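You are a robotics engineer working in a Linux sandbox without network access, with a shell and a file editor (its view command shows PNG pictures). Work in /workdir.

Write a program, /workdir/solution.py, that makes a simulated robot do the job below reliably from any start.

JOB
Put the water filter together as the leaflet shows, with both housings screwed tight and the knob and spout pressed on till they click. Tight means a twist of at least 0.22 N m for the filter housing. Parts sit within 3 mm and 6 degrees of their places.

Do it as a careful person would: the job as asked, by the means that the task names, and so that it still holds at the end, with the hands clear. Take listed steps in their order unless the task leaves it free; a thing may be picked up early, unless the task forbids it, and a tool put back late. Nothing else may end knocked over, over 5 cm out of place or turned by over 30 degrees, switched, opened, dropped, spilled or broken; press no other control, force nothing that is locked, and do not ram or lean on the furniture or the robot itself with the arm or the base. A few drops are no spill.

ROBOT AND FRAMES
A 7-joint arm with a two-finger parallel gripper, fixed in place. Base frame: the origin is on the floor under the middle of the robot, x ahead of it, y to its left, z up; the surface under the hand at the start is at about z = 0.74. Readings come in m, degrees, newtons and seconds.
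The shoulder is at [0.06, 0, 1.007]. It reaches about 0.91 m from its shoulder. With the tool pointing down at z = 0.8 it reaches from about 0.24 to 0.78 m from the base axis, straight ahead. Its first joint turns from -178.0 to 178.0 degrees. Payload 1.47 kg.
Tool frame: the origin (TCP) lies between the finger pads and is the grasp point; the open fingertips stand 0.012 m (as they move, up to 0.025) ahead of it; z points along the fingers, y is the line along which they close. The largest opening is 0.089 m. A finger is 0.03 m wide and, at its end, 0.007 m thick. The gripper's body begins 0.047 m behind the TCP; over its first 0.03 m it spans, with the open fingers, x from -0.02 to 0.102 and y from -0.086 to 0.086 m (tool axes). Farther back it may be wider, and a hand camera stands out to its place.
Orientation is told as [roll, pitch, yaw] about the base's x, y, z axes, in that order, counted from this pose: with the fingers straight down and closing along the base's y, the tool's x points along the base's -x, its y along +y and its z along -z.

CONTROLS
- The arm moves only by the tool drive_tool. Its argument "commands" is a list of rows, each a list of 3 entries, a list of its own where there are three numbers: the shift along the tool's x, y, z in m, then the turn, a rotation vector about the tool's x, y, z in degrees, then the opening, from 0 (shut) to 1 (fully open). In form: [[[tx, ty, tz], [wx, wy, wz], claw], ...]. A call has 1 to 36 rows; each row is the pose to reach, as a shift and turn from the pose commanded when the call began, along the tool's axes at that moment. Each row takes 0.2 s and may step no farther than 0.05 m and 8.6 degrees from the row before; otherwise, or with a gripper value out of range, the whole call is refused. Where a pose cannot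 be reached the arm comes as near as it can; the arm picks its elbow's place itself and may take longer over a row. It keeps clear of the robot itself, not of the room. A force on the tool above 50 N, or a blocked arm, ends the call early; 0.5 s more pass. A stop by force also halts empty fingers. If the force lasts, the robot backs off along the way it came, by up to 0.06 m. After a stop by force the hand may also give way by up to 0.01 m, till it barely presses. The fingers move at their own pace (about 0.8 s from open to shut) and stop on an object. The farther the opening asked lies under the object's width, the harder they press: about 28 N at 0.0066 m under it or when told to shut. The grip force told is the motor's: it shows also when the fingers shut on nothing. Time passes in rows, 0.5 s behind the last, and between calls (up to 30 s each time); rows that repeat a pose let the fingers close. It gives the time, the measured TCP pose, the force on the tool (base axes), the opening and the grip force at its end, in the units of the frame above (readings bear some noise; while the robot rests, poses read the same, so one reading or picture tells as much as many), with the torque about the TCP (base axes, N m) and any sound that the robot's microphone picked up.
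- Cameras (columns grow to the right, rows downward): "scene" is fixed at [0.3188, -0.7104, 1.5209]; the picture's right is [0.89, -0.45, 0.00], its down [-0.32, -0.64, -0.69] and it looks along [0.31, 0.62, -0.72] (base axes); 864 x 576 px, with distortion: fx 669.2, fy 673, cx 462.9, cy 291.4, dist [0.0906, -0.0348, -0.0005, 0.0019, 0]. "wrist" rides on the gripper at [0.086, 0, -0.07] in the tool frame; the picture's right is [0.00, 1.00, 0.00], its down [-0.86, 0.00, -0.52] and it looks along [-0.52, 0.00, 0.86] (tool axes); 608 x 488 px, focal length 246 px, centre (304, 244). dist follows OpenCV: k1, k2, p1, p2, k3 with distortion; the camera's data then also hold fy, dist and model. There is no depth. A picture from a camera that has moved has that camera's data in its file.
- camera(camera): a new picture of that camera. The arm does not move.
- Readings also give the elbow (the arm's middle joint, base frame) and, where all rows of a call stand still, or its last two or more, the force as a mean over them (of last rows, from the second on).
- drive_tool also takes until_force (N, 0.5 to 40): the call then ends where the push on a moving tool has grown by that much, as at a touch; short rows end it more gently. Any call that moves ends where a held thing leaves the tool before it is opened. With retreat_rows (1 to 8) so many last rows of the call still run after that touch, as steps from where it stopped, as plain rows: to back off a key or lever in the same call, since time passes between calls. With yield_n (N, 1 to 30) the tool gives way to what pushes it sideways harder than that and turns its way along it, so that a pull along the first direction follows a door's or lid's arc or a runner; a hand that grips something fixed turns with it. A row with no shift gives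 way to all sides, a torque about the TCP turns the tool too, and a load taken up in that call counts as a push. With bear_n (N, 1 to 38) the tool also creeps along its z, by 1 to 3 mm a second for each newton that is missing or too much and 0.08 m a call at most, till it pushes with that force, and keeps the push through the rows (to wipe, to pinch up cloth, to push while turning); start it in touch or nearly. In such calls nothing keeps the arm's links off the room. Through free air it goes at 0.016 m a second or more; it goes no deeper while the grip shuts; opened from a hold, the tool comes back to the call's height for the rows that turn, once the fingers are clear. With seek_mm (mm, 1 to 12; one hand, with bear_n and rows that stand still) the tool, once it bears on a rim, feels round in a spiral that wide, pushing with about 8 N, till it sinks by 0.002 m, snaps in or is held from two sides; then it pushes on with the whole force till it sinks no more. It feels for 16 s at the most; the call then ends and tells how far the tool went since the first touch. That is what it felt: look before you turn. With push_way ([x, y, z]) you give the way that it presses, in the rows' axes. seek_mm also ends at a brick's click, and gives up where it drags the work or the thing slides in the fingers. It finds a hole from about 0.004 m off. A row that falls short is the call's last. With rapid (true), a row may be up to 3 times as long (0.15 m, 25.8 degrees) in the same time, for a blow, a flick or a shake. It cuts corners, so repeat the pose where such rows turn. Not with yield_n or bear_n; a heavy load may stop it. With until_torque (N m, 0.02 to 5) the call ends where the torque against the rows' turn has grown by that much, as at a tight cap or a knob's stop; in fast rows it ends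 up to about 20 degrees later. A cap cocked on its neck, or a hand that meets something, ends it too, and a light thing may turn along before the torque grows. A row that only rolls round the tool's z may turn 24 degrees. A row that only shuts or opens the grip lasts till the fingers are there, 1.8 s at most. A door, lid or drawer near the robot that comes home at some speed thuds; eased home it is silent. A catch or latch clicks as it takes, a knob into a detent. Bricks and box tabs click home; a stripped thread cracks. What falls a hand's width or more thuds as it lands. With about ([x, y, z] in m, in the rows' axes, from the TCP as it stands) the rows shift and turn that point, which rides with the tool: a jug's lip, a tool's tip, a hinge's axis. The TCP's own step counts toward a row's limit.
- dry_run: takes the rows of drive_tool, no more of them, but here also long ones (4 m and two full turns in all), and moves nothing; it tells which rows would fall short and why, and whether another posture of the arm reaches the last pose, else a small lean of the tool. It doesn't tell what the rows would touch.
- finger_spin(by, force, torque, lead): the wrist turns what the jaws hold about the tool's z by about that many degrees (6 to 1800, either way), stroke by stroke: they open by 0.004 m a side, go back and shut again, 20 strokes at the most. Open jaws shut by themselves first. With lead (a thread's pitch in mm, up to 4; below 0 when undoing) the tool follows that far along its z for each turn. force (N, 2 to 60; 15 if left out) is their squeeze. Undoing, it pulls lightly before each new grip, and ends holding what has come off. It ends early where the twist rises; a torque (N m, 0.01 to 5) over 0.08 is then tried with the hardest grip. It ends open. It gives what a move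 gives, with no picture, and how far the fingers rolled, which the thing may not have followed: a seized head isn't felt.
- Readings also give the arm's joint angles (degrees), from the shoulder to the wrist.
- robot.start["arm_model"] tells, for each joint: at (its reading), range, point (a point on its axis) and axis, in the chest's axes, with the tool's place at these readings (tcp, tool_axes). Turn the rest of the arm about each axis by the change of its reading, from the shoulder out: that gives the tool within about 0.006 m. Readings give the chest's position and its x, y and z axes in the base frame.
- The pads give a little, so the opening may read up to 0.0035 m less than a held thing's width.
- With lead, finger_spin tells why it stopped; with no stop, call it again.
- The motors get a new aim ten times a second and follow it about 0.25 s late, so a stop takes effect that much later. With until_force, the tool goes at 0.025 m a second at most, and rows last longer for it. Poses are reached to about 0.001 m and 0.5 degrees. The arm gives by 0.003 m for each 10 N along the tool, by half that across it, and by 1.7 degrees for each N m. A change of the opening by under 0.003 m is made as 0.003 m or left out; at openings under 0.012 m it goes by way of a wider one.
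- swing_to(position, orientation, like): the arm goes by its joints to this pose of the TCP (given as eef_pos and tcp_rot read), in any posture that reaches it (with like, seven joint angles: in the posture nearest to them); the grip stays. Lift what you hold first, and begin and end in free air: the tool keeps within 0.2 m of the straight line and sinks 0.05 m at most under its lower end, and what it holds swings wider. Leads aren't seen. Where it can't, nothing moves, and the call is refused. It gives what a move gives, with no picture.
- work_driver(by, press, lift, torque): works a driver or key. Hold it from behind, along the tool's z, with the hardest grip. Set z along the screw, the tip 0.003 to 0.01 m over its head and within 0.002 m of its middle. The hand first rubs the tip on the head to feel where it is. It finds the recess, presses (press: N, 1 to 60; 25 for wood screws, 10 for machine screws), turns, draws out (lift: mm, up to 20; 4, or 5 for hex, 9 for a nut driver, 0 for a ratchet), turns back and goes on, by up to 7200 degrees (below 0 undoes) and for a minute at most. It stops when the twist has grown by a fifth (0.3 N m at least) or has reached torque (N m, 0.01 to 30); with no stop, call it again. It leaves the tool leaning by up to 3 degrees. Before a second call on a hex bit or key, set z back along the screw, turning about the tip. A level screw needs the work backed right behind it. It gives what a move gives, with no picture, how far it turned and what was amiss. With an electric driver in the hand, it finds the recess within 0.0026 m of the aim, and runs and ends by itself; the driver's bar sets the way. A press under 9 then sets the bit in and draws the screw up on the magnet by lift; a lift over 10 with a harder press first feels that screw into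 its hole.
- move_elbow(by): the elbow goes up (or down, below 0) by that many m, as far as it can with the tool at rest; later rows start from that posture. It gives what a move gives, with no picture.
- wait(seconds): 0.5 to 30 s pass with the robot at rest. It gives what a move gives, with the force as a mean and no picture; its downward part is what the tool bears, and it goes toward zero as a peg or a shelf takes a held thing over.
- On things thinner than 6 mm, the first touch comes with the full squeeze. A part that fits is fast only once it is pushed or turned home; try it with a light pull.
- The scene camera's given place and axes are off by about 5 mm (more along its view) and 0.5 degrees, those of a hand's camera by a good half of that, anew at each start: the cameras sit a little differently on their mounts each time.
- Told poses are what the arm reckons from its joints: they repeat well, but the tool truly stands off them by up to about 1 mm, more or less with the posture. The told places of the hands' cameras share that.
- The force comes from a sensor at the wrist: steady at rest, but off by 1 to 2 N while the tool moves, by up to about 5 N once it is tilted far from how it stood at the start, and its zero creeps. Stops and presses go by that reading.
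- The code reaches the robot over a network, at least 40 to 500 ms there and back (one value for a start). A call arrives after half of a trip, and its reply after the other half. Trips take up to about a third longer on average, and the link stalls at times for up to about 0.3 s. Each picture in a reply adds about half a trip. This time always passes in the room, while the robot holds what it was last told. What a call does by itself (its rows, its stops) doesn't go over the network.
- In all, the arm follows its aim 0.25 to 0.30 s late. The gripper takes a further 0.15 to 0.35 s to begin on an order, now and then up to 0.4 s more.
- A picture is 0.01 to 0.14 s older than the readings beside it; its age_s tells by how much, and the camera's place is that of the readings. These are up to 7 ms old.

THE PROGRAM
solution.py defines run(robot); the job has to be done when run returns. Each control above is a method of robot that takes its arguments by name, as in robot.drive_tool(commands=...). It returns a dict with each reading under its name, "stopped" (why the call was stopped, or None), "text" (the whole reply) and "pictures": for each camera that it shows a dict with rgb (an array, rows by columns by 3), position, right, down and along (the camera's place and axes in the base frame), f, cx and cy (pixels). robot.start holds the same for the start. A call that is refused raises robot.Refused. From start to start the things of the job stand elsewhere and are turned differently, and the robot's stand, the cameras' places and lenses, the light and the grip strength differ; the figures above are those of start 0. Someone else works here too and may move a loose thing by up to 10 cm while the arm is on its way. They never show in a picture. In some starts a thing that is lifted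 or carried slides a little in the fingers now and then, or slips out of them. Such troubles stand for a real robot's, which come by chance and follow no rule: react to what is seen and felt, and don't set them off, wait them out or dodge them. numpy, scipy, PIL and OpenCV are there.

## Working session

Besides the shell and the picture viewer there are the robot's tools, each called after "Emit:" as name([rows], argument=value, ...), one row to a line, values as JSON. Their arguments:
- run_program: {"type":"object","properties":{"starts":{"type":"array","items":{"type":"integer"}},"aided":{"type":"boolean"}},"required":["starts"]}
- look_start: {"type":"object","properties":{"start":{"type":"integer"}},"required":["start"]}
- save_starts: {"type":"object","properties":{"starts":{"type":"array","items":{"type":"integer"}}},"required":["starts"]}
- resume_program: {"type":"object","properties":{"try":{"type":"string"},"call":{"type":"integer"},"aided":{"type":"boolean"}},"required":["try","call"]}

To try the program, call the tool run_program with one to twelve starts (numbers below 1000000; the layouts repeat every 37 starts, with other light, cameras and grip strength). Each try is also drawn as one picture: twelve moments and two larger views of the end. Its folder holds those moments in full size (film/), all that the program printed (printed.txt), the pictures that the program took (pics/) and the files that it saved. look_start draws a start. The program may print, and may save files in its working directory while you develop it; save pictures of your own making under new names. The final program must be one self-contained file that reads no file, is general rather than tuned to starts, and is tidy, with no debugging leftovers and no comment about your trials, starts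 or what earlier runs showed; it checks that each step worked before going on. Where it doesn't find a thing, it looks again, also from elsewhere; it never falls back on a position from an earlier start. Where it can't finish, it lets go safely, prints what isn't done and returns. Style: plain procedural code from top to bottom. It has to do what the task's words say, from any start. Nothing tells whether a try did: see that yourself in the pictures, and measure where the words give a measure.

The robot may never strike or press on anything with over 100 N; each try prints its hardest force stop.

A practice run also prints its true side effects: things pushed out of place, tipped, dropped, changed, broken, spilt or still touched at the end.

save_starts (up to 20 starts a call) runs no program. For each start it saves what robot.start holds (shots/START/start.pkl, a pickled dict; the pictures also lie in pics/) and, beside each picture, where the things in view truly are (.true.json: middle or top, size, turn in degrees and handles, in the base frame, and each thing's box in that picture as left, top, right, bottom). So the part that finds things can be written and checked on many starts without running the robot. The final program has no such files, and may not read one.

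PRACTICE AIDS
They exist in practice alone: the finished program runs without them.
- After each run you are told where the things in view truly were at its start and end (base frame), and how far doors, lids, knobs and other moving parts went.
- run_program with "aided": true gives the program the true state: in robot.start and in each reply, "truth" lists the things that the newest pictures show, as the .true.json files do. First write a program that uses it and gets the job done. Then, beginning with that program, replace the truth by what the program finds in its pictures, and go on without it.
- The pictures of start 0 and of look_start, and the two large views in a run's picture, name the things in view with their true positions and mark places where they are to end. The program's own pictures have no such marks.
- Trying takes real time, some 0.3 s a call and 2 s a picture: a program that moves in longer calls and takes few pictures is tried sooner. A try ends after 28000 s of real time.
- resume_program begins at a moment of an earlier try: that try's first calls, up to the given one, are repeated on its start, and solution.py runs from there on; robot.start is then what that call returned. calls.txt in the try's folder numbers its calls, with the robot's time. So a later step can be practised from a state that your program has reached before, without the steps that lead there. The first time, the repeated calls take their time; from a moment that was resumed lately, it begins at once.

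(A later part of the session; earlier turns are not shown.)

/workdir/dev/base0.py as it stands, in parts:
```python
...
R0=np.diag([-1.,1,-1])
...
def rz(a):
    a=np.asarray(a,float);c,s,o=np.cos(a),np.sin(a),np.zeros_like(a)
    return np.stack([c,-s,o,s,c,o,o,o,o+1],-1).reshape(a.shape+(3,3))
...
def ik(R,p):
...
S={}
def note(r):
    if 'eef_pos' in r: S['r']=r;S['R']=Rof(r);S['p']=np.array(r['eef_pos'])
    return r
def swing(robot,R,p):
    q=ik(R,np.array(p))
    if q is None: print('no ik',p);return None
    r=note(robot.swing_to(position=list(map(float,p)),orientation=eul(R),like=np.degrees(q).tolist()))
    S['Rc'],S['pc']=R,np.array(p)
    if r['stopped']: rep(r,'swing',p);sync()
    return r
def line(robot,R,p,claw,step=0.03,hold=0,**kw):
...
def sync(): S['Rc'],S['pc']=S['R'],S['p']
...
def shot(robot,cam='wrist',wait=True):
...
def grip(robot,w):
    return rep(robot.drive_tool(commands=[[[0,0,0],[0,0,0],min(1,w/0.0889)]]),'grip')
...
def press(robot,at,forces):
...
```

```bash
cd /workdir; cat dev/ex3.py; cat runs/012_start0/calls.txt | cut -c1-220; cat shots/0/pics/*scene*.true.json | head -150
```

```text
def run(robot):
    note(robot.start)
    S['watch']='spout';S['n']=60
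    Rs=Rot.from_euler('xyz',[-.053,.054,-1.808]).as_matrix();a,h=Rs[:,0],Rs[:,1];n=np.cross(a,h)
    P=np.c_[h,np.cross(a,h),a];o=np.array([.7653,.001,.7565])
    al=np.radians(50);z=-a*np.cos(al)-n*np.sin(al);x=-a*np.sin(al)+n*np.cos(al);R=np.c_[x,np.cross(z,x),z]
    g=o+a*0.085-0.017*z+0.004*x
    swing(robot,R,g+[0,0,0.15]);grip(robot,0.025)
    line(robot,R,g+[0,0,0.05],.28);shot(robot)
    line(robot,R,g+[0,0,0.01],.28)
    line(robot,R,g,.28,step=0.003,hold=2,until_force=5)
    grip(robot,0);shot(robot)
    Rr=P.T@S['R'];pr=P.T@(S['p']-o)
    line(robot,R,g+[0,0,0.2],0);shot(robot)
    G=rz(np.pi);H=np.array([.658,-.166,.768])
    R=G@Rr;p=H+G@pr
    swing(robot,R,p+[0,0,0.1]);line(robot,R,p+[0,0,0.008],0,hold=3);shot(robot)
    line(robot,R,p-[0,0,0.018],0,step=0.002,until_force=4);shot(robot)
    if S['p'][2]>p[2]-0.005:
        r=line(robot,R,S['pc'],0,hold=2,bear_n=10,seek_mm=4,push_way=(R.T@[0,0,-1]).tolist());shot(robot)
    grip(robot,0.025);shot(robot)
    line(robot,R,S['pc']-0.06*R[:,2],.28,hold=2);shot(robot);shot(robot,'scene')
1 2.2 s swing_to
2 4.1 s drive_tool
3 5.7 s drive_tool
4 6.8 s wait
5 6.9 s camera
6 8.2 s drive_tool
7 10.0 s drive_tool
8 11.3 s drive_tool
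9 12.4 s wait
10 12.6 s camera
11 14.9 s drive_tool
12 16.0 s wait
13 16.1 s camera
14 22.4 s drive_tool
15 23.5 s wait
16 23.6 s camera
17 27.2 s drive_tool
18 28.3 s wait
19 28.4 s camera
20 29.6 s drive_tool
21 30.8 s wait
22 30.9 s camera
23 32.3 s drive_tool
24 33.4 s wait
25 33.5 s camera
26 34.7 s wait
27 34.8 s camera
{"time_s": 0.0, "things": [{"name": "sealing ring", "centre": [0.59, -0.345, 0.754], "size": [0.056, 0.056, 0.004], "yaw": -90.0, "tilt": 0, "foot_top_z": [0.752, 0.756], "box": [502, 442, 546, 483]}, {"name": "white filter cartridge", "centre": [0.515, -0.017, 0.787], "size": [0.038, 0.038, 0.095], "yaw": 167.0, "tilt": 0, "foot_top_z": [0.74, 0.835], "box": [358, 265, 389, 328]}, {"name": "sealing ring", "centre": [0.59, -0.435, 0.754], "size": [0.056, 0.056, 0.004], "yaw": -90.0, "tilt": 0, "foot_top_z": [0.752, 0.756], "box": [539, 500, 588, 548]}, {"name": "black filter cartridge", "centre": [0.803, -0.045, 0.787], "size": [0.038, 0.038, 0.095], "yaw": 32.0, "tilt": 0, "foot_top_z": [0.74, 0.835], "box": [531, 220, 560, 280]}, {"name": "filter housing", "centre": [0.764, 0.11, 0.768], "size": [0.056, 0.056, 0.134], "yaw": 89.0, "tilt": 90, "foot_top_z": [0.74, 0.796], "box": [460, 176, 499, 244]}, {"name": "filter housing", "centre": [0.531, 0.176, 0.768], "size": [0.056, 0.056, 0.134], "yaw": -22.0, "tilt": 90, "foot_top_z": [0.74, 0.796], "box": [302, 210, 384, 247]}, {"name": "spout", "centre": [0.767, -0.08, 0.751], "size": [0.028, 0.07, 0.157], "yaw": -67.0, "tilt": 94, "foot_top_z": [0.729, 0.772], "box": [505, 252, 568, 325]}, {"name": "tap knob", "centre": [0.736, -0.208, 0.751], "size": [0.03, 0.03, 0.022], "yaw": 24.0, "tilt": 0, "foot_top_z": [0.74, 0.762], "box": [552, 337, 573, 362]}]}
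```

View /workdir/start0/pics/000_scene.png

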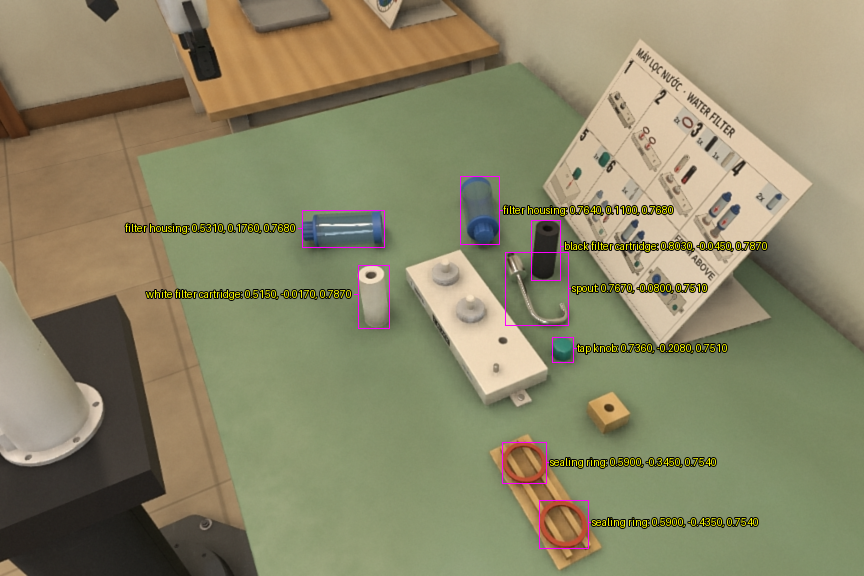

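View /workdir/start0/pics/000_wrist.png

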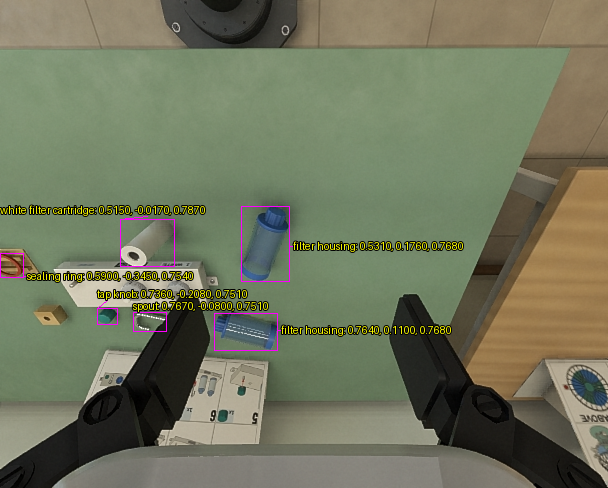

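```bash
cd /workdir; cat dev/mont.py; python3 -c "
import json,glob,numpy as np
for s in range(37):
    T={}
    for c in ('scene','wrist'):
        for t in json.load(open(f'shots/{s}/pics/000_{c}.true.json'))['things']:
            T[(t['name'],tuple(t['centre']))]=t
    print(s,' | '.join(f\"{t['name'].replace('filter ','').replace('sealing ','').replace('tap ','')[:5]} {t['centre'][0]:.2f},{t['centre'][1]:.2f} r{np.hypot(t['centre'][0]-.06,t['centre'][1]):.2f}\" for k,t in sorted(T.items())))
"
python3 - <<'E'
import cv2,numpy as np
for k in range(0,37,12):
    ims=[cv2.resize(cv2.imread(f'/workdir/shots/{s}/pics/000_scene.png'),(576,384),interpolation=cv2.INTER_AREA) for s in range(k,min(37,k+12))]
    for i,im in enumerate(ims): cv2.putText(im,str(k+i),(5,25),0,.9,(0,0,255),2)
    while len(ims)%3: ims.append(ims[0]*0)
    cv2.imwrite(f'/tmp/m{k}.png',np.vstack([np.hstack(ims[i:i+3]) for i in range(0,len(ims),3)]))
E
```

```text
import sys
from PIL import Image
def mont(files,out,cols=3,scale=1.0,crop=None):
    ims=[Image.open(f).convert('RGB') for f in files]
    if crop: ims=[i.crop(crop) for i in ims]
    w=int(max(i.width for i in ims)*scale);h=int(max(i.height for i in ims)*scale)
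    rows=(len(ims)+cols-1)//cols
    M=Image.new('RGB',(w*cols,h*rows))
    for k,i in enumerate(ims):
        M.paste(i.resize((int(i.width*scale),int(i.height*scale)),Image.LANCZOS),((k%cols)*w,(k//cols)*h))
    M.save(out)
if __name__=='__main__':
    mont(sys.argv[3:],'/tmp/m.png',int(sys.argv[1]),float(sys.argv[2]))
0 black 0.80,-0.04 r0.74 | housi 0.53,0.18 r0.50 | housi 0.76,0.11 r0.71 | ring 0.59,-0.43 r0.69 | ring 0.59,-0.34 r0.63 | spout 0.77,-0.08 r0.71 | knob 0.74,-0.21 r0.71 | white 0.52,-0.02 r0.46
1 black 0.47,-0.07 r0.42 | housi 0.70,0.08 r0.65 | housi 0.74,0.32 r0.75 | ring 0.59,-0.43 r0.69 | ring 0.59,-0.34 r0.63 | spout 0.78,-0.03 r0.72 | knob 0.77,-0.50 r0.86 | white 0.55,-0.17 r0.52
2 black 0.44,0.15 r0.41 | housi 0.42,0.33 r0.49 | housi 0.79,0.46 r0.86 | ring 0.54,-0.23 r0.53 | ring 0.54,-0.14 r0.50 | spout 0.62,-0.14 r0.58 | knob 0.70,0.06 r0.64 | white 0.61,0.46 r0.72
3 black 0.74,0.47 r0.83 | housi 0.47,0.12 r0.43 | housi 0.67,0.31 r0.69 | ring 0.54,-0.23 r0.53 | ring 0.54,-0.14 r0.50 | spout 0.67,0.11 r0.62 | knob 0.68,-0.04 r0.62 | white 0.45,0.28 r0.48
4 black 0.67,0.38 r0.72 | housi 0.46,0.33 r0.52 | housi 0.77,0.12 r0.72 | ring 0.54,-0.19 r0.51 | ring 0.54,-0.10 r0.49 | spout 0.52,0.14 r0.48 | knob 0.68,-0.23 r0.66 | white 0.52,0.54 r0.71
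5 black 0.52,0.09 r0.47 | housi 0.66,0.33 r0.68 | housi 0.71,-0.00 r0.65 | ring 0.54,-0.20 r0.52 | ring 0.54,-0.28 r0.56 | spout 0.47,-0.09 r0.42 | knob 0.80,-0.15 r0.75 | white 0.63,0.44 r0.72
6 black 0.57,0.07 r0.51 | housi 0.46,0.08 r0.41 | housi 0.69,0.30 r0.70 | ring 0.59,-0.28 r0.60 | ring 0.59,-0.20 r0.56 | spout 0.73,-0.20 r0.70 | knob 0.55,-0.07 r0.50 | white 0.55,0.45 r0.67
7 black 0.52,0.29 r0.54 | housi 0.56,0.45 r0.68 | housi 0.82,0.25 r0.80 | ring 0.59,-0.15 r0.55 | ring 0.59,-0.23 r0.58 | spout 0.57,-0.08 r0.51 | knob 0.81,-0.21 r0.78 | white 0.54,0.07 r0.48
8 black 0.52,0.23 r0.51 | housi 0.68,0.48 r0.78 | housi 0.68,0.23 r0.66 | ring 0.54,-0.23 r0.53 | ring 0.54,-0.15 r0.50 | spout 0.70,0.05 r0.64 | knob 0.61,-0.11 r0.56 | white 0.56,0.32 r0.59
9 black 0.55,0.34 r0.60 | housi 0.59,0.56 r0.77 | housi 0.70,0.39 r0.74 | ring 0.54,-0.10 r0.49 | ring 0.54,-0.18 r0.51 | spout 0.39,0.09 r0.34 | knob 0.71,-0.25 r0.70 | white 0.75,0.11 r0.70
10 black 0.66,0.27 r0.66 | housi 0.48,0.11 r0.43 | housi 0.85,0.14 r0.80 | ring 0.64,-0.28 r0.65 | ring 0.64,-0.20 r0.61 | spout 0.76,-0.06 r0.70 | knob 0.62,0.07 r0.57 | white 0.74,0.34 r0.76
11 black 0.52,0.21 r0.51 | housi 0.52,0.31 r0.56 | housi 0.68,0.18 r0.64 | ring 0.54,-0.39 r0.62 | ring 0.54,-0.29 r0.56 | spout 0.47,-0.03 r0.41 | knob 0.57,-0.46 r0.68 | white 0.54,0.14 r0.50
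12 black 0.46,0.15 r0.43 | housi 0.69,0.04 r0.63 | housi 0.76,0.43 r0.82 | ring 0.54,-0.20 r0.52 | ring 0.54,-0.27 r0.55 | spout 0.40,0.02 r0.34 | knob 0.45,-0.29 r0.48 | white 0.65,0.36 r0.69
13 black 0.56,0.27 r0.57 | housi 0.70,0.12 r0.65 | housi 0.82,0.33 r0.83 | ring 0.54,-0.21 r0.52 | ring 0.54,-0.28 r0.56 | spout 0.73,-0.04 r0.67 | knob 0.43,-0.29 r0.47 | white 0.48,-0.04 r0.42
14 black 0.44,0.08 r0.39 | housi 0.50,0.28 r0.52 | housi 0.62,0.22 r0.60 | ring 0.54,-0.24 r0.54 | ring 0.54,-0.34 r0.59 | spout 0.69,-0.12 r0.64 | knob 0.37,-0.10 r0.33 | white 0.44,-0.01 r0.38
15 black 0.45,0.27 r0.47 | housi 0.74,0.04 r0.68 | housi 0.74,0.20 r0.71 | ring 0.59,-0.23 r0.58 | ring 0.59,-0.14 r0.55 | spout 0.81,-0.09 r0.75 | knob 0.47,-0.10 r0.42 | white 0.57,0.29 r0.59
16 black 0.53,0.56 r0.73 | housi 0.43,0.40 r0.54 | housi 0.51,0.19 r0.49 | ring 0.54,-0.14 r0.50 | ring 0.54,-0.23 r0.53 | spout 0.77,0.11 r0.72 | knob 0.73,-0.05 r0.67 | white 0.56,0.47 r0.69
17 black 0.76,0.34 r0.78 | housi 0.50,0.34 r0.56 | housi 0.50,0.19 r0.48 | ring 0.54,-0.33 r0.58 | ring 0.54,-0.24 r0.54 | spout 0.64,-0.29 r0.65 | knob 0.52,0.01 r0.46 | white 0.43,-0.04 r0.38
18 black 0.41,0.56 r0.66 | housi 0.50,0.38 r0.58 | housi 0.76,0.46 r0.84 | ring 0.54,0.01 r0.48 | ring 0.54,0.10 r0.49 | spout 0.52,0.20 r0.50 | knob 0.66,0.21 r0.64 | white 0.67,0.49 r0.78
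19 black 0.47,0.22 r0.46 | housi 0.64,0.28 r0.65 | housi 0.69,0.02 r0.63 | ring 0.54,-0.29 r0.56 | ring 0.54,-0.20 r0.52 | spout 0.78,-0.17 r0.74 | knob 0.52,-0.08 r0.46 | white 0.44,0.06 r0.38
20 black 0.64,-0.27 r0.64 | housi 0.49,-0.28 r0.51 | housi 0.72,-0.48 r0.81 | ring 0.25,-0.65 r0.68 | ring 0.32,-0.59 r0.64 | spout 0.64,-0.42 r0.71 | knob 0.14,-0.54 r0.54 | white 0.37,-0.36 r0.48
21 black 0.70,-0.06 r0.65 | housi 0.59,0.23 r0.58 | housi 0.72,0.11 r0.67 | ring 0.50,-0.49 r0.66 | ring 0.54,-0.39 r0.62 | spout 0.46,-0.53 r0.66 | knob 0.45,-0.36 r0.53 | white 0.52,-0.17 r0.49
22 black 0.55,0.64 r0.80 | housi 0.50,0.30 r0.53 | housi 0.70,0.57 r0.86 | ring 0.54,-0.00 r0.48 | ring 0.54,-0.09 r0.49 | spout 0.69,-0.00 r0.63 | knob 0.72,-0.14 r0.68 | white 0.67,0.35 r0.71
23 black 0.44,0.74 r0.83 | housi 0.27,0.64 r0.68 | housi 0.56,0.64 r0.81 | ring 0.59,0.32 r0.62 | ring 0.65,0.25 r0.64 | spout 0.40,0.32 r0.47 | knob 0.58,0.48 r0.71 | white 0.37,0.48 r0.57
24 black 0.65,0.24 r0.63 | housi 0.46,0.41 r0.58 | housi 0.71,0.10 r0.65 | ring 0.54,-0.28 r0.56 | ring 0.54,-0.20 r0.52 | spout 0.64,-0.18 r0.61 | knob 0.78,0.11 r0.73 | white 0.51,0.33 r0.56
25 black 0.69,-0.06 r0.63 | housi 0.46,-0.03 r0.40 | housi 0.52,0.17 r0.49 | ring 0.54,-0.38 r0.61 | ring 0.54,-0.29 r0.56 | spout 0.74,-0.33 r0.75 | knob 0.48,-0.32 r0.52 | white 0.62,0.34 r0.65
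26 black 0.51,0.21 r0.49 | housi 0.66,0.17 r0.62 | housi 0.67,0.34 r0.70 | ring 0.59,-0.30 r0.61 | ring 0.59,-0.39 r0.66 | spout 0.72,-0.27 r0.71 | knob 0.50,-0.07 r0.44 | white 0.55,0.07 r0.49
27 black 0.36,0.17 r0.35 | housi 0.52,0.46 r0.65 | housi 0.73,0.13 r0.68 | ring 0.54,-0.28 r0.56 | ring 0.54,-0.20 r0.52 | spout 0.65,-0.25 r0.64 | knob 0.69,-0.07 r0.64 | white 0.61,0.32 r0.64
28 black 0.52,-0.04 r0.46 | housi 0.62,0.28 r0.63 | housi 0.70,0.06 r0.64 | ring 0.54,-0.48 r0.68 | ring 0.54,-0.40 r0.62 | spout 0.46,-0.20 r0.44 | knob 0.70,-0.28 r0.70 | white 0.68,-0.20 r0.65
29 black 0.49,0.13 r0.45 | housi 0.49,0.28 r0.51 | housi 0.64,0.34 r0.68 | ring 0.54,-0.28 r0.56 | ring 0.54,-0.20 r0.52 | spout 0.66,0.01 r0.60 | knob 0.51,-0.07 r0.46 | white 0.69,0.14 r0.65
30 black 0.54,0.49 r0.68 | housi 0.46,0.35 r0.54 | housi 0.80,0.45 r0.86 | ring 0.54,-0.23 r0.53 | ring 0.54,-0.15 r0.50 | spout 0.69,-0.25 r0.68 | knob 0.50,0.12 r0.46 | white 0.72,0.16 r0.68
31 black 0.58,0.51 r0.73 | housi 0.43,0.23 r0.44 | housi 0.69,0.20 r0.66 | ring 0.54,-0.23 r0.53 | ring 0.54,-0.14 r0.50 | spout 0.76,-0.03 r0.70 | knob 0.68,-0.20 r0.65 | white 0.51,0.13 r0.47
32 black 0.43,0.10 r0.39 | housi 0.58,0.23 r0.56 | housi 0.68,-0.06 r0.62 | ring 0.54,-0.34 r0.59 | ring 0.54,-0.24 r0.54 | spout 0.70,-0.30 r0.71 | knob 0.57,-0.43 r0.67 | white 0.75,0.05 r0.69
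33 black 0.44,-0.14 r0.41 | housi 0.51,-0.28 r0.52 | housi 0.74,-0.28 r0.74 | ring 0.25,-0.58 r0.61 | ring 0.32,-0.52 r0.58 | spout 0.58,-0.42 r0.67 | knob 0.50,-0.71 r0.83 | white 0.71,-0.45 r0.79
34 black 0.62,0.43 r0.71 | housi 0.44,0.47 r0.60 | housi 0.74,0.45 r0.81 | ring 0.54,-0.18 r0.51 | ring 0.54,-0.11 r0.49 | spout 0.71,0.00 r0.65 | knob 0.41,0.14 r0.37 | white 0.56,0.51 r0.71
35 black 0.73,-0.01 r0.67 | housi 0.58,0.06 r0.52 | housi 0.73,0.10 r0.68 | ring 0.54,-0.48 r0.68 | ring 0.54,-0.40 r0.62 | spout 0.72,-0.11 r0.67 | knob 0.44,-0.25 r0.46 | white 0.76,0.29 r0.76
36 black 0.57,0.26 r0.57 | housi 0.63,0.53 r0.77 | housi 0.69,0.29 r0.69 | ring 0.59,-0.29 r0.60 | ring 0.59,-0.20 r0.56 | spout 0.74,0.04 r0.68 | knob 0.54,0.01 r0.48 | white 0.57,0.10 r0.52
```

View /tmp/m0.png

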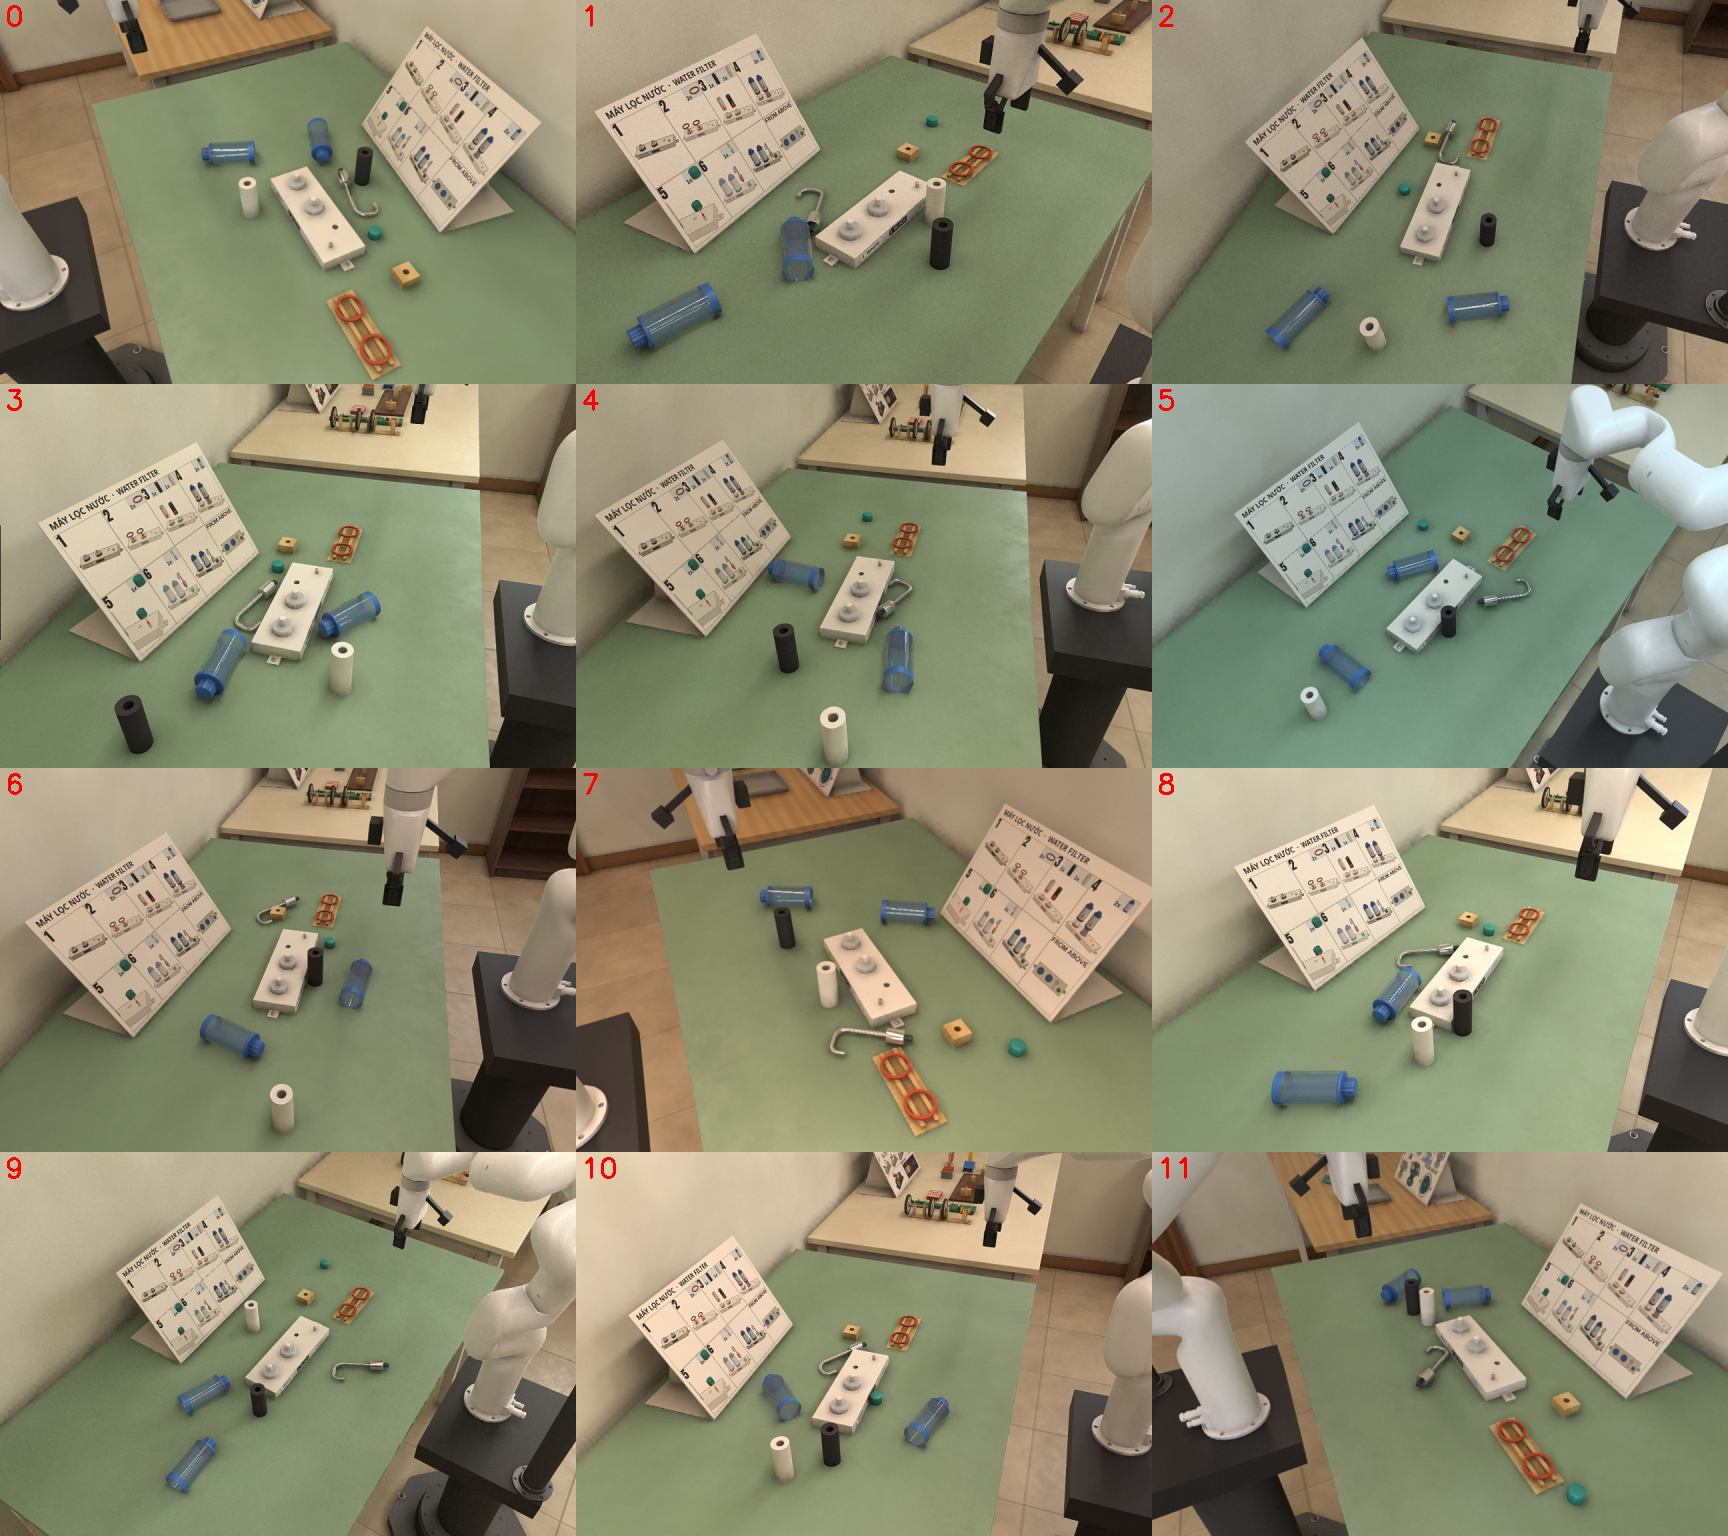

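View /tmp/m12.png

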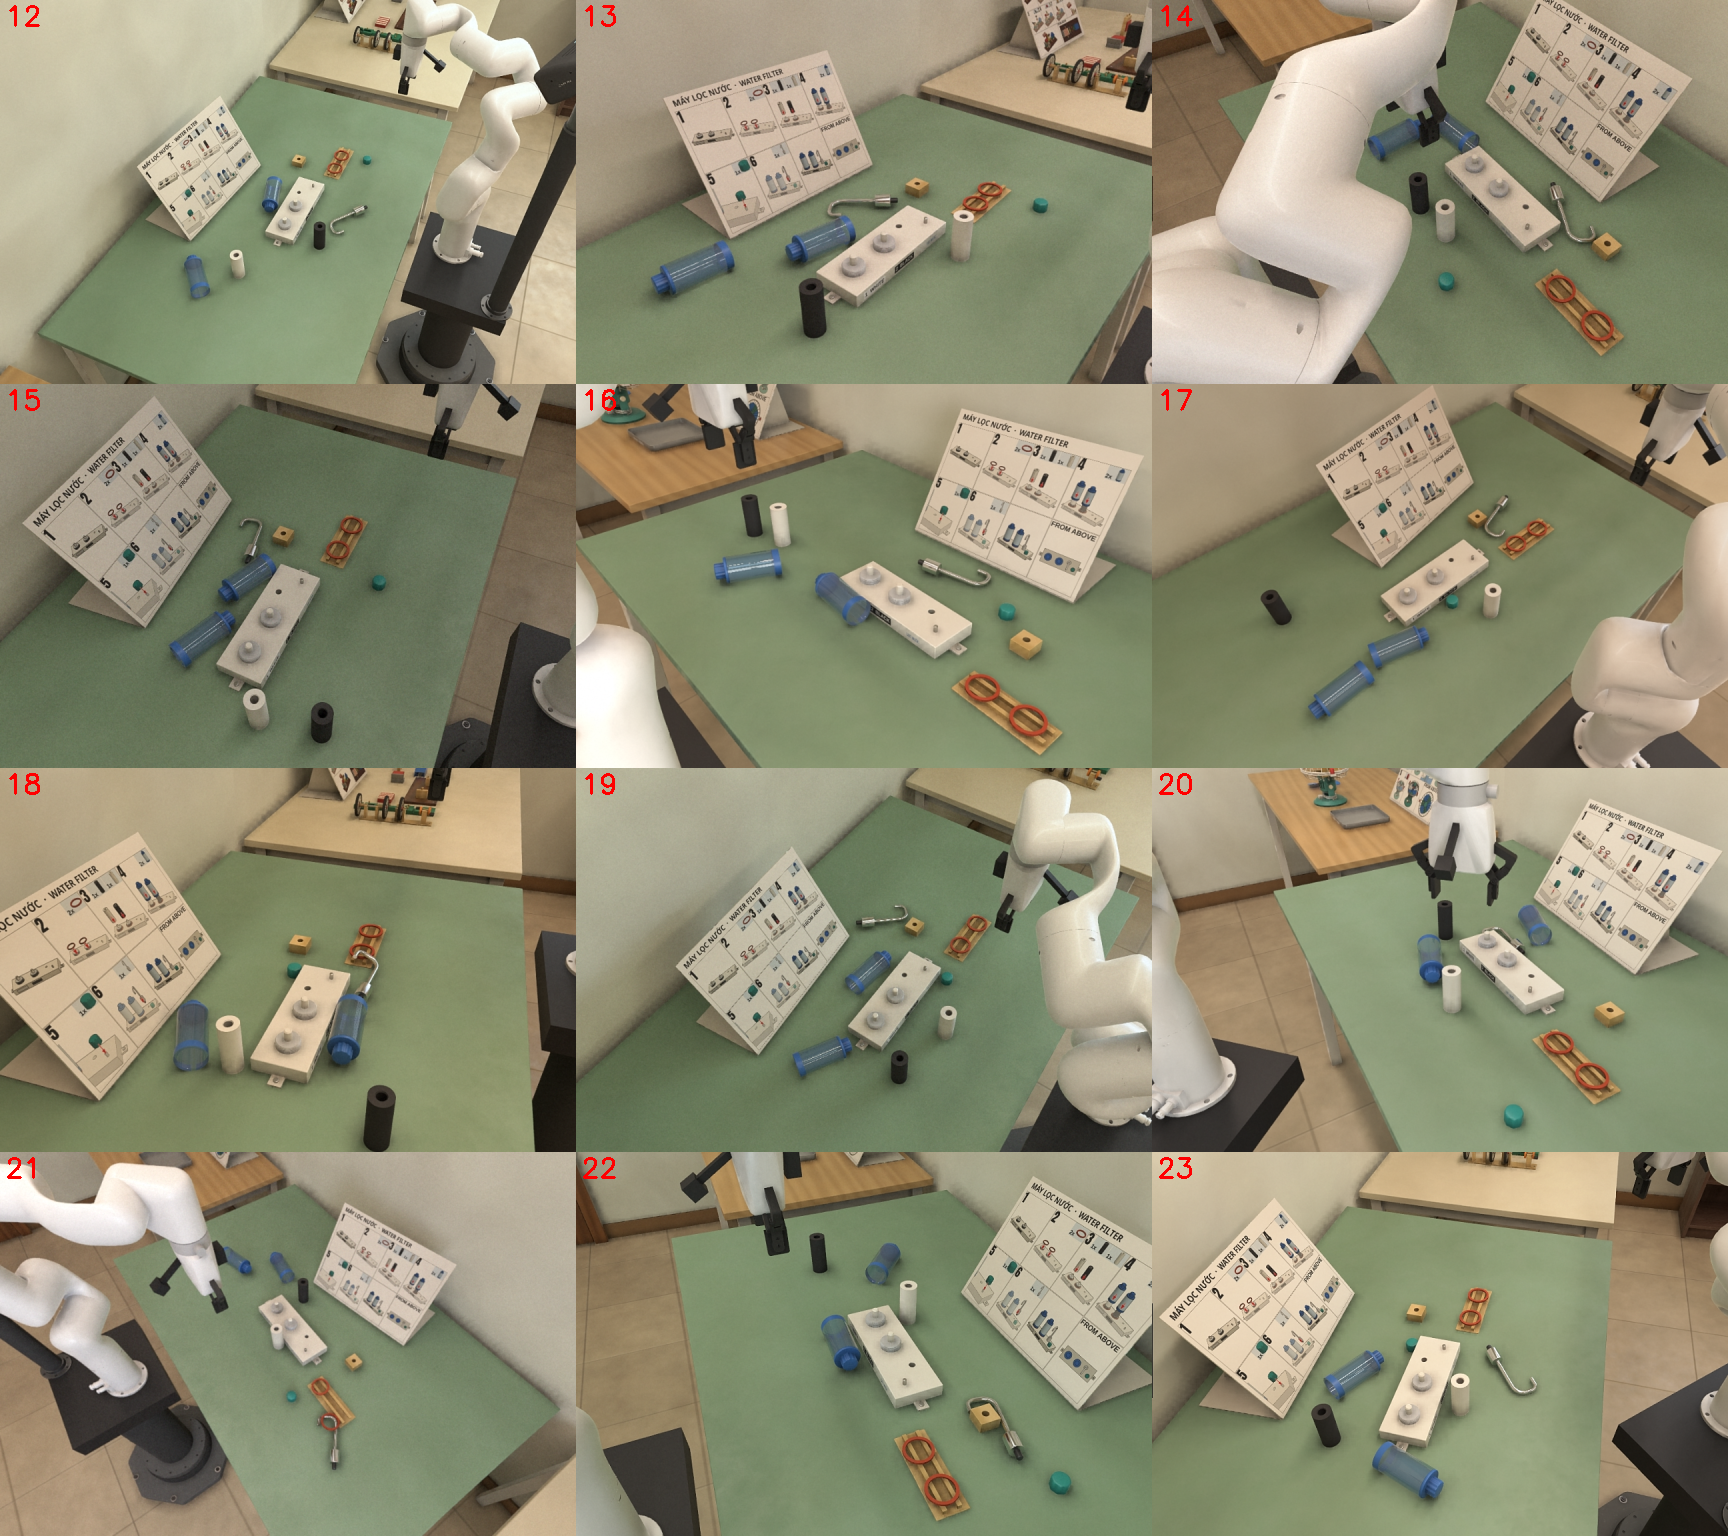

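View /tmp/m24.png

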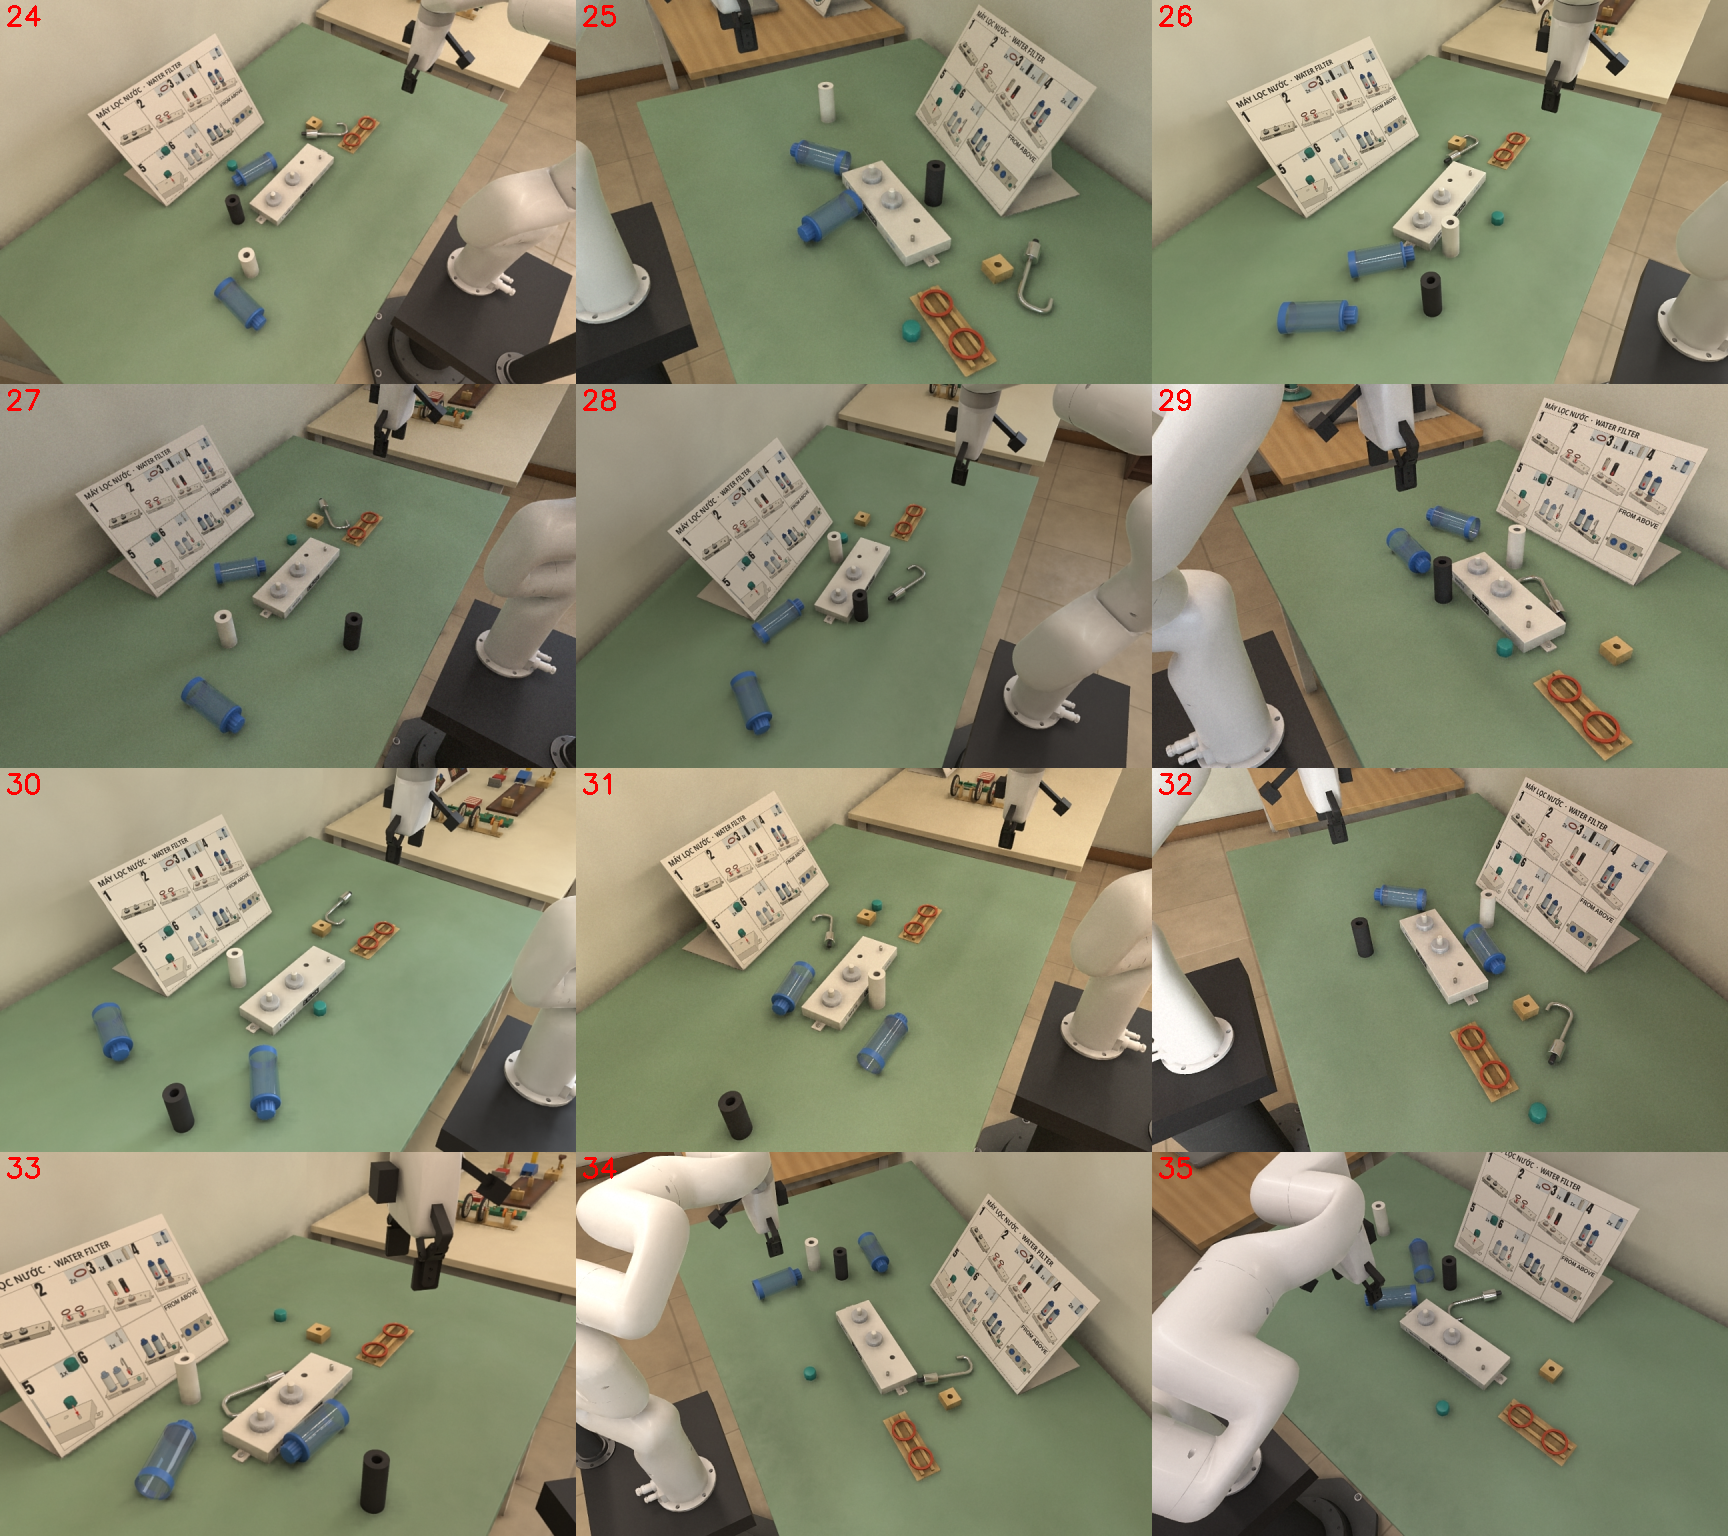

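```bash
cd /workdir; cat > dev/ex4.py <<'E'
import warnings;warnings.simplefilter('ignore')
def run(robot):
    note(robot.start);sync()
    S['watch']='spout';S['n']=60
    H=np.array([.658,-.166,.768])
    line(robot,S['Rc'],S['pc']+[0,-0.03,0.0],.28);
    line(robot,S['Rc'],S['pc']+[-0.08,0,0.04],.28);
    # turn by the hook from above
    def top(yaw,z): return rz(np.radians(yaw))@R0, H+rz(np.radians(yaw))@[0.026,0,z-0.768]
    R,p=top(180,0.918)
    swing(robot,R,p+[0,0,0.1]);grip(robot,0.03);shot(robot)
    line(robot,R,p,.33,step=0.01,hold=2,until_force=5);grip(robot,0);shot(robot)
    for y in (190,200,210,220,230,240,230,220,210,200,190,180):
        line(robot,*top(y,0.918),0)
        if y in(240,180): shot(robot)
    grip(robot,0.03);line(robot,R,p+[0,0,0.1],.33);shot(robot)
    az=np.radians(60);tilt=np.radians(35)
    z=np.array([np.cos(az)*np.sin(tilt),np.sin(az)*np.sin(tilt),-np.cos(tilt)])
    for sg in (1,-1):
        y=sg*np.array([-np.sin(az),np.cos(az),0]);R=np.c_[np.cross(y,z),y,z]
        print(sg,R[:,0],ik(R,H+[0,0,0.08]))
        if R[2,0]>0: Rk=R
    R=Rk;at=H+[0,0,0.036]
    p=at-R@[-0.015,0,0.0248]
    swing(robot,R,p-0.07*z+[0,0,0.05]);line(robot,R,p-0.04*z+[0,0,0.008],.28);shot(robot)
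    line(robot,R,p+[0,0,0.008],.28,step=0.005,hold=2,until_force=5);grip(robot,0.012);shot(robot)
    S['claw']=0.012/.0889
    line(robot,R,p-[0,0,0.01],S['claw'],step=0.002,until_force=4)
    press(robot,at,[8,12,16,20,24,28,32,36,40,44,47]);shot(robot)
    line(robot,R,p+[0,0,0.01],S['claw']);grip(robot,0.025);line(robot,R,p-0.06*z+[0,0,0.01],.28);shot(robot);shot(robot,'scene')
E
cat dev/base0.py dev/ex4.py > solution.py; cat dev/show.py
```

```text
import sys,pickle,glob,numpy as np,cv2
d=sorted(glob.glob('/workdir/runs/*'))[-1] if sys.argv[1]=='-' else glob.glob('/workdir/runs/'+sys.argv[1]+'*')[0]
L=pickle.load(open(d+'/log.pkl','rb'))
ims=[]
for i in map(int,sys.argv[2:]):
    a=L[i]['pic']['rgb'];a=cv2.resize(a,(608,488)) if a.shape[0]!=488 else a.copy();cv2.putText(a,str(i),(5,20),0,.7,(255,255,0),2);ims.append(a)
while len(ims)%3 and len(ims)>3: ims.append(ims[0]*0)
cv2.imwrite('/tmp/a.png',np.vstack([np.hstack(ims[i:i+3]) for i in range(0,len(ims),3)])[...,::-1])
```

Emit:
resume_program(try="runs/012_start0", call=26, aided=true)

```text
start 0: the program ran to its end; ended at 97 s after 54 calls; force stops 0; side effects: none; picture: runs/013_start0/film.png
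truly, at the start (base frame, m): sealing ring middle [0.59, -0.345, 0.754], turned -90.0 degrees; white filter cartridge middle [0.515, -0.017, 0.787], turned 167.0 degrees; sealing ring middle [0.59, -0.435, 0.754], turned -90.0 degrees; black filter cartridge middle [0.803, -0.045, 0.787], turned 32.0 degrees; filter housing middle [0.764, 0.11, 0.768], turned 89.0 degrees; filter housing middle [0.531, 0.176, 0.768], turned -22.0 degrees; spout middle [0.767, -0.08, 0.751], turned -67.0 degrees; tap knob middle [0.736, -0.208, 0.751], turned 24.0 degrees
truly, at the end (base frame, m): sealing ring middle [0.59, -0.345, 0.754], turned -90.0 degrees; white filter cartridge middle [0.515, -0.017, 0.787], turned 167.0 degrees; sealing ring middle [0.59, -0.435, 0.754], turned -90.0 degrees; black filter cartridge middle [0.803, -0.045, 0.787], turned 32.0 degrees; filter housing middle [0.764, 0.11, 0.768], turned 89.0 degrees; filter housing middle [0.531, 0.176, 0.768], turned -22.0 degrees; spout middle [0.638, -0.159, 0.831], turned -108.0 degrees; tap knob middle [0.736, -0.208, 0.751], turned 24.0 degrees; leaflet middle [0.989, -0.072, 0.873], turned -97.0 degrees
 [0.6321, -0.166, 0.9178] [0.0, 0.1, -179.8] F [0.0, -0.5, 0.1] M [0.07, 0.0, 0.0] w 0.0299 0.1 
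line [-0.5 -0.2 -0.4] 67.7 [0.6315, -0.1662, 1.0176] [0.0, 0.1, -179.8] F [-0.1, -0.4, -0.2] M [0.06, -0.02, 0.0] w 0.0299 0.0 
   shot 4 [('spout', [0.636, -0.166, 0.832], -90.0, 0)]
1 [-0.4096 -0.7094 -0.5736] [-0.5135  0.6215  0.0745  1.6139  0.6977  0.9872  1.2217]
-1 [0.4096 0.7094 0.5736] [-0.5135  0.6215  0.0745  1.6139  0.6977  0.9872 -1.9199]
line [-0.1  0.   0.1] 72.9 [0.6455, -0.1875, 0.8738] [0.1, 35.0, -119.7] F [-0.1, -0.1, 0.1] M [0.01, -0.02, 0.01] w 0.0248 0.1 
   shot 5 [('spout', [0.637, -0.161, 0.832], -104.0, 0)]
line [-3. -7. 12.] 76.6 [0.654, -0.1747, 0.8529] [0.1, 34.9, -119.8] F [-0.7, 0.1, 2.1] M [0.04, 0.02, 0.01] w 0.0248 0.1 stopped in row 8: the force on the tool changed by as much a
grip 77.8 [0.6538, -0.1749, 0.8527] [0.0, 34.9, -119.9] F [-0.8, 0.3, 2.6] M [0.03, 0.03, 0.01] w 0.0119 0.1 
   shot 6 [('spout', [0.638, -0.161, 0.832], -107.0, 1)]
line [-3.8 -6.7 29.8] 80.5 [0.6532, -0.1744, 0.8527] [0.0, 34.9, -119.9] F [-0.2, 0.0, 1.0] M [0.04, 0.01, 0.02] w 0.0119 0.0 stopped in row 3: the force on the tool changed by as much a
line [ 1.2 -0.4  4.2] 82.0 [0.6529, -0.1743, 0.852] [-0.6, 35.0, -120.1] F [-1.7, 0.1, 7.2] M [0.14, 0.14, 0.03] w 0.0119 0.0 
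line [ 1.  -0.8  7.2] 83.4 [0.6511, -0.1742, 0.8514] [-1.1, 35.0, -120.3] F [-2.4, 0.3, 11.5] M [0.18, 0.19, 0.05] w 0.0119 0.1 
line [ 2.3 -1.3 10.5] 84.9 [0.6506, -0.174, 0.851] [-1.2, 34.7, -120.3] F [-1.8, -0.3, 15.3] M [0.21, 0.14, 0.07] w 0.0122 2.3 
line [ 3.7 -1.4 13.8] 86.3 [0.6503, -0.1739, 0.8507] [-1.5, 34.6, -120.5] F [-1.4, -0.1, 19.2] M [0.21, 0.02, 0.05] w 0.013 3.0 
line [ 4.7 -2.7 16.6] 87.8 [0.6498, -0.1746, 0.8498] [-1.9, 34.9, -120.7] F [-1.9, -0.5, 23.2] M [0.17, -0.06, 0.01] w 0.0133 3.9 
line [ 5.4 -4.6  7. ] 89.2 [0.6489, -0.1766, 0.8366] [-2.1, 34.0, -121.2] F [8.7, -5.4, 6.3] M [-0.02, -0.25, -0.12] w 0.0137 4.6  heard=snap
   shot 7 [('spout', [0.638, -0.159, 0.831], -108.0, 0)]
line [-2.2 -1.8 -3.4] 91.3 [0.6548, -0.1695, 0.8395] [-0.3, 35.2, -120.2] F [-2.5, -2.7, -3.2] M [0.11, -0.29, 0.15] w 0.0119 0.1 
grip 93.0 [0.655, -0.1692, 0.8395] [-0.2, 35.6, -119.8] F [0.0, -0.8, -0.1] M [0.07, -0.03, 0.03] w 0.0248 0.0 
line [ 0.3  0.4 -0.1] 94.2 [0.6401, -0.1971, 0.892] [-0.1, 35.0, -119.8] F [0.0, -0.4, 0.0] M [0.06, 0.0, 0.02] w 0.0248 0.1 
   shot 8 [('spout', [0.638, -0.159, 0.831], -108.0, 0)]
   shot 9 [('spout', [0.638, -0.159, 0.831], -108.0, 0)]
```

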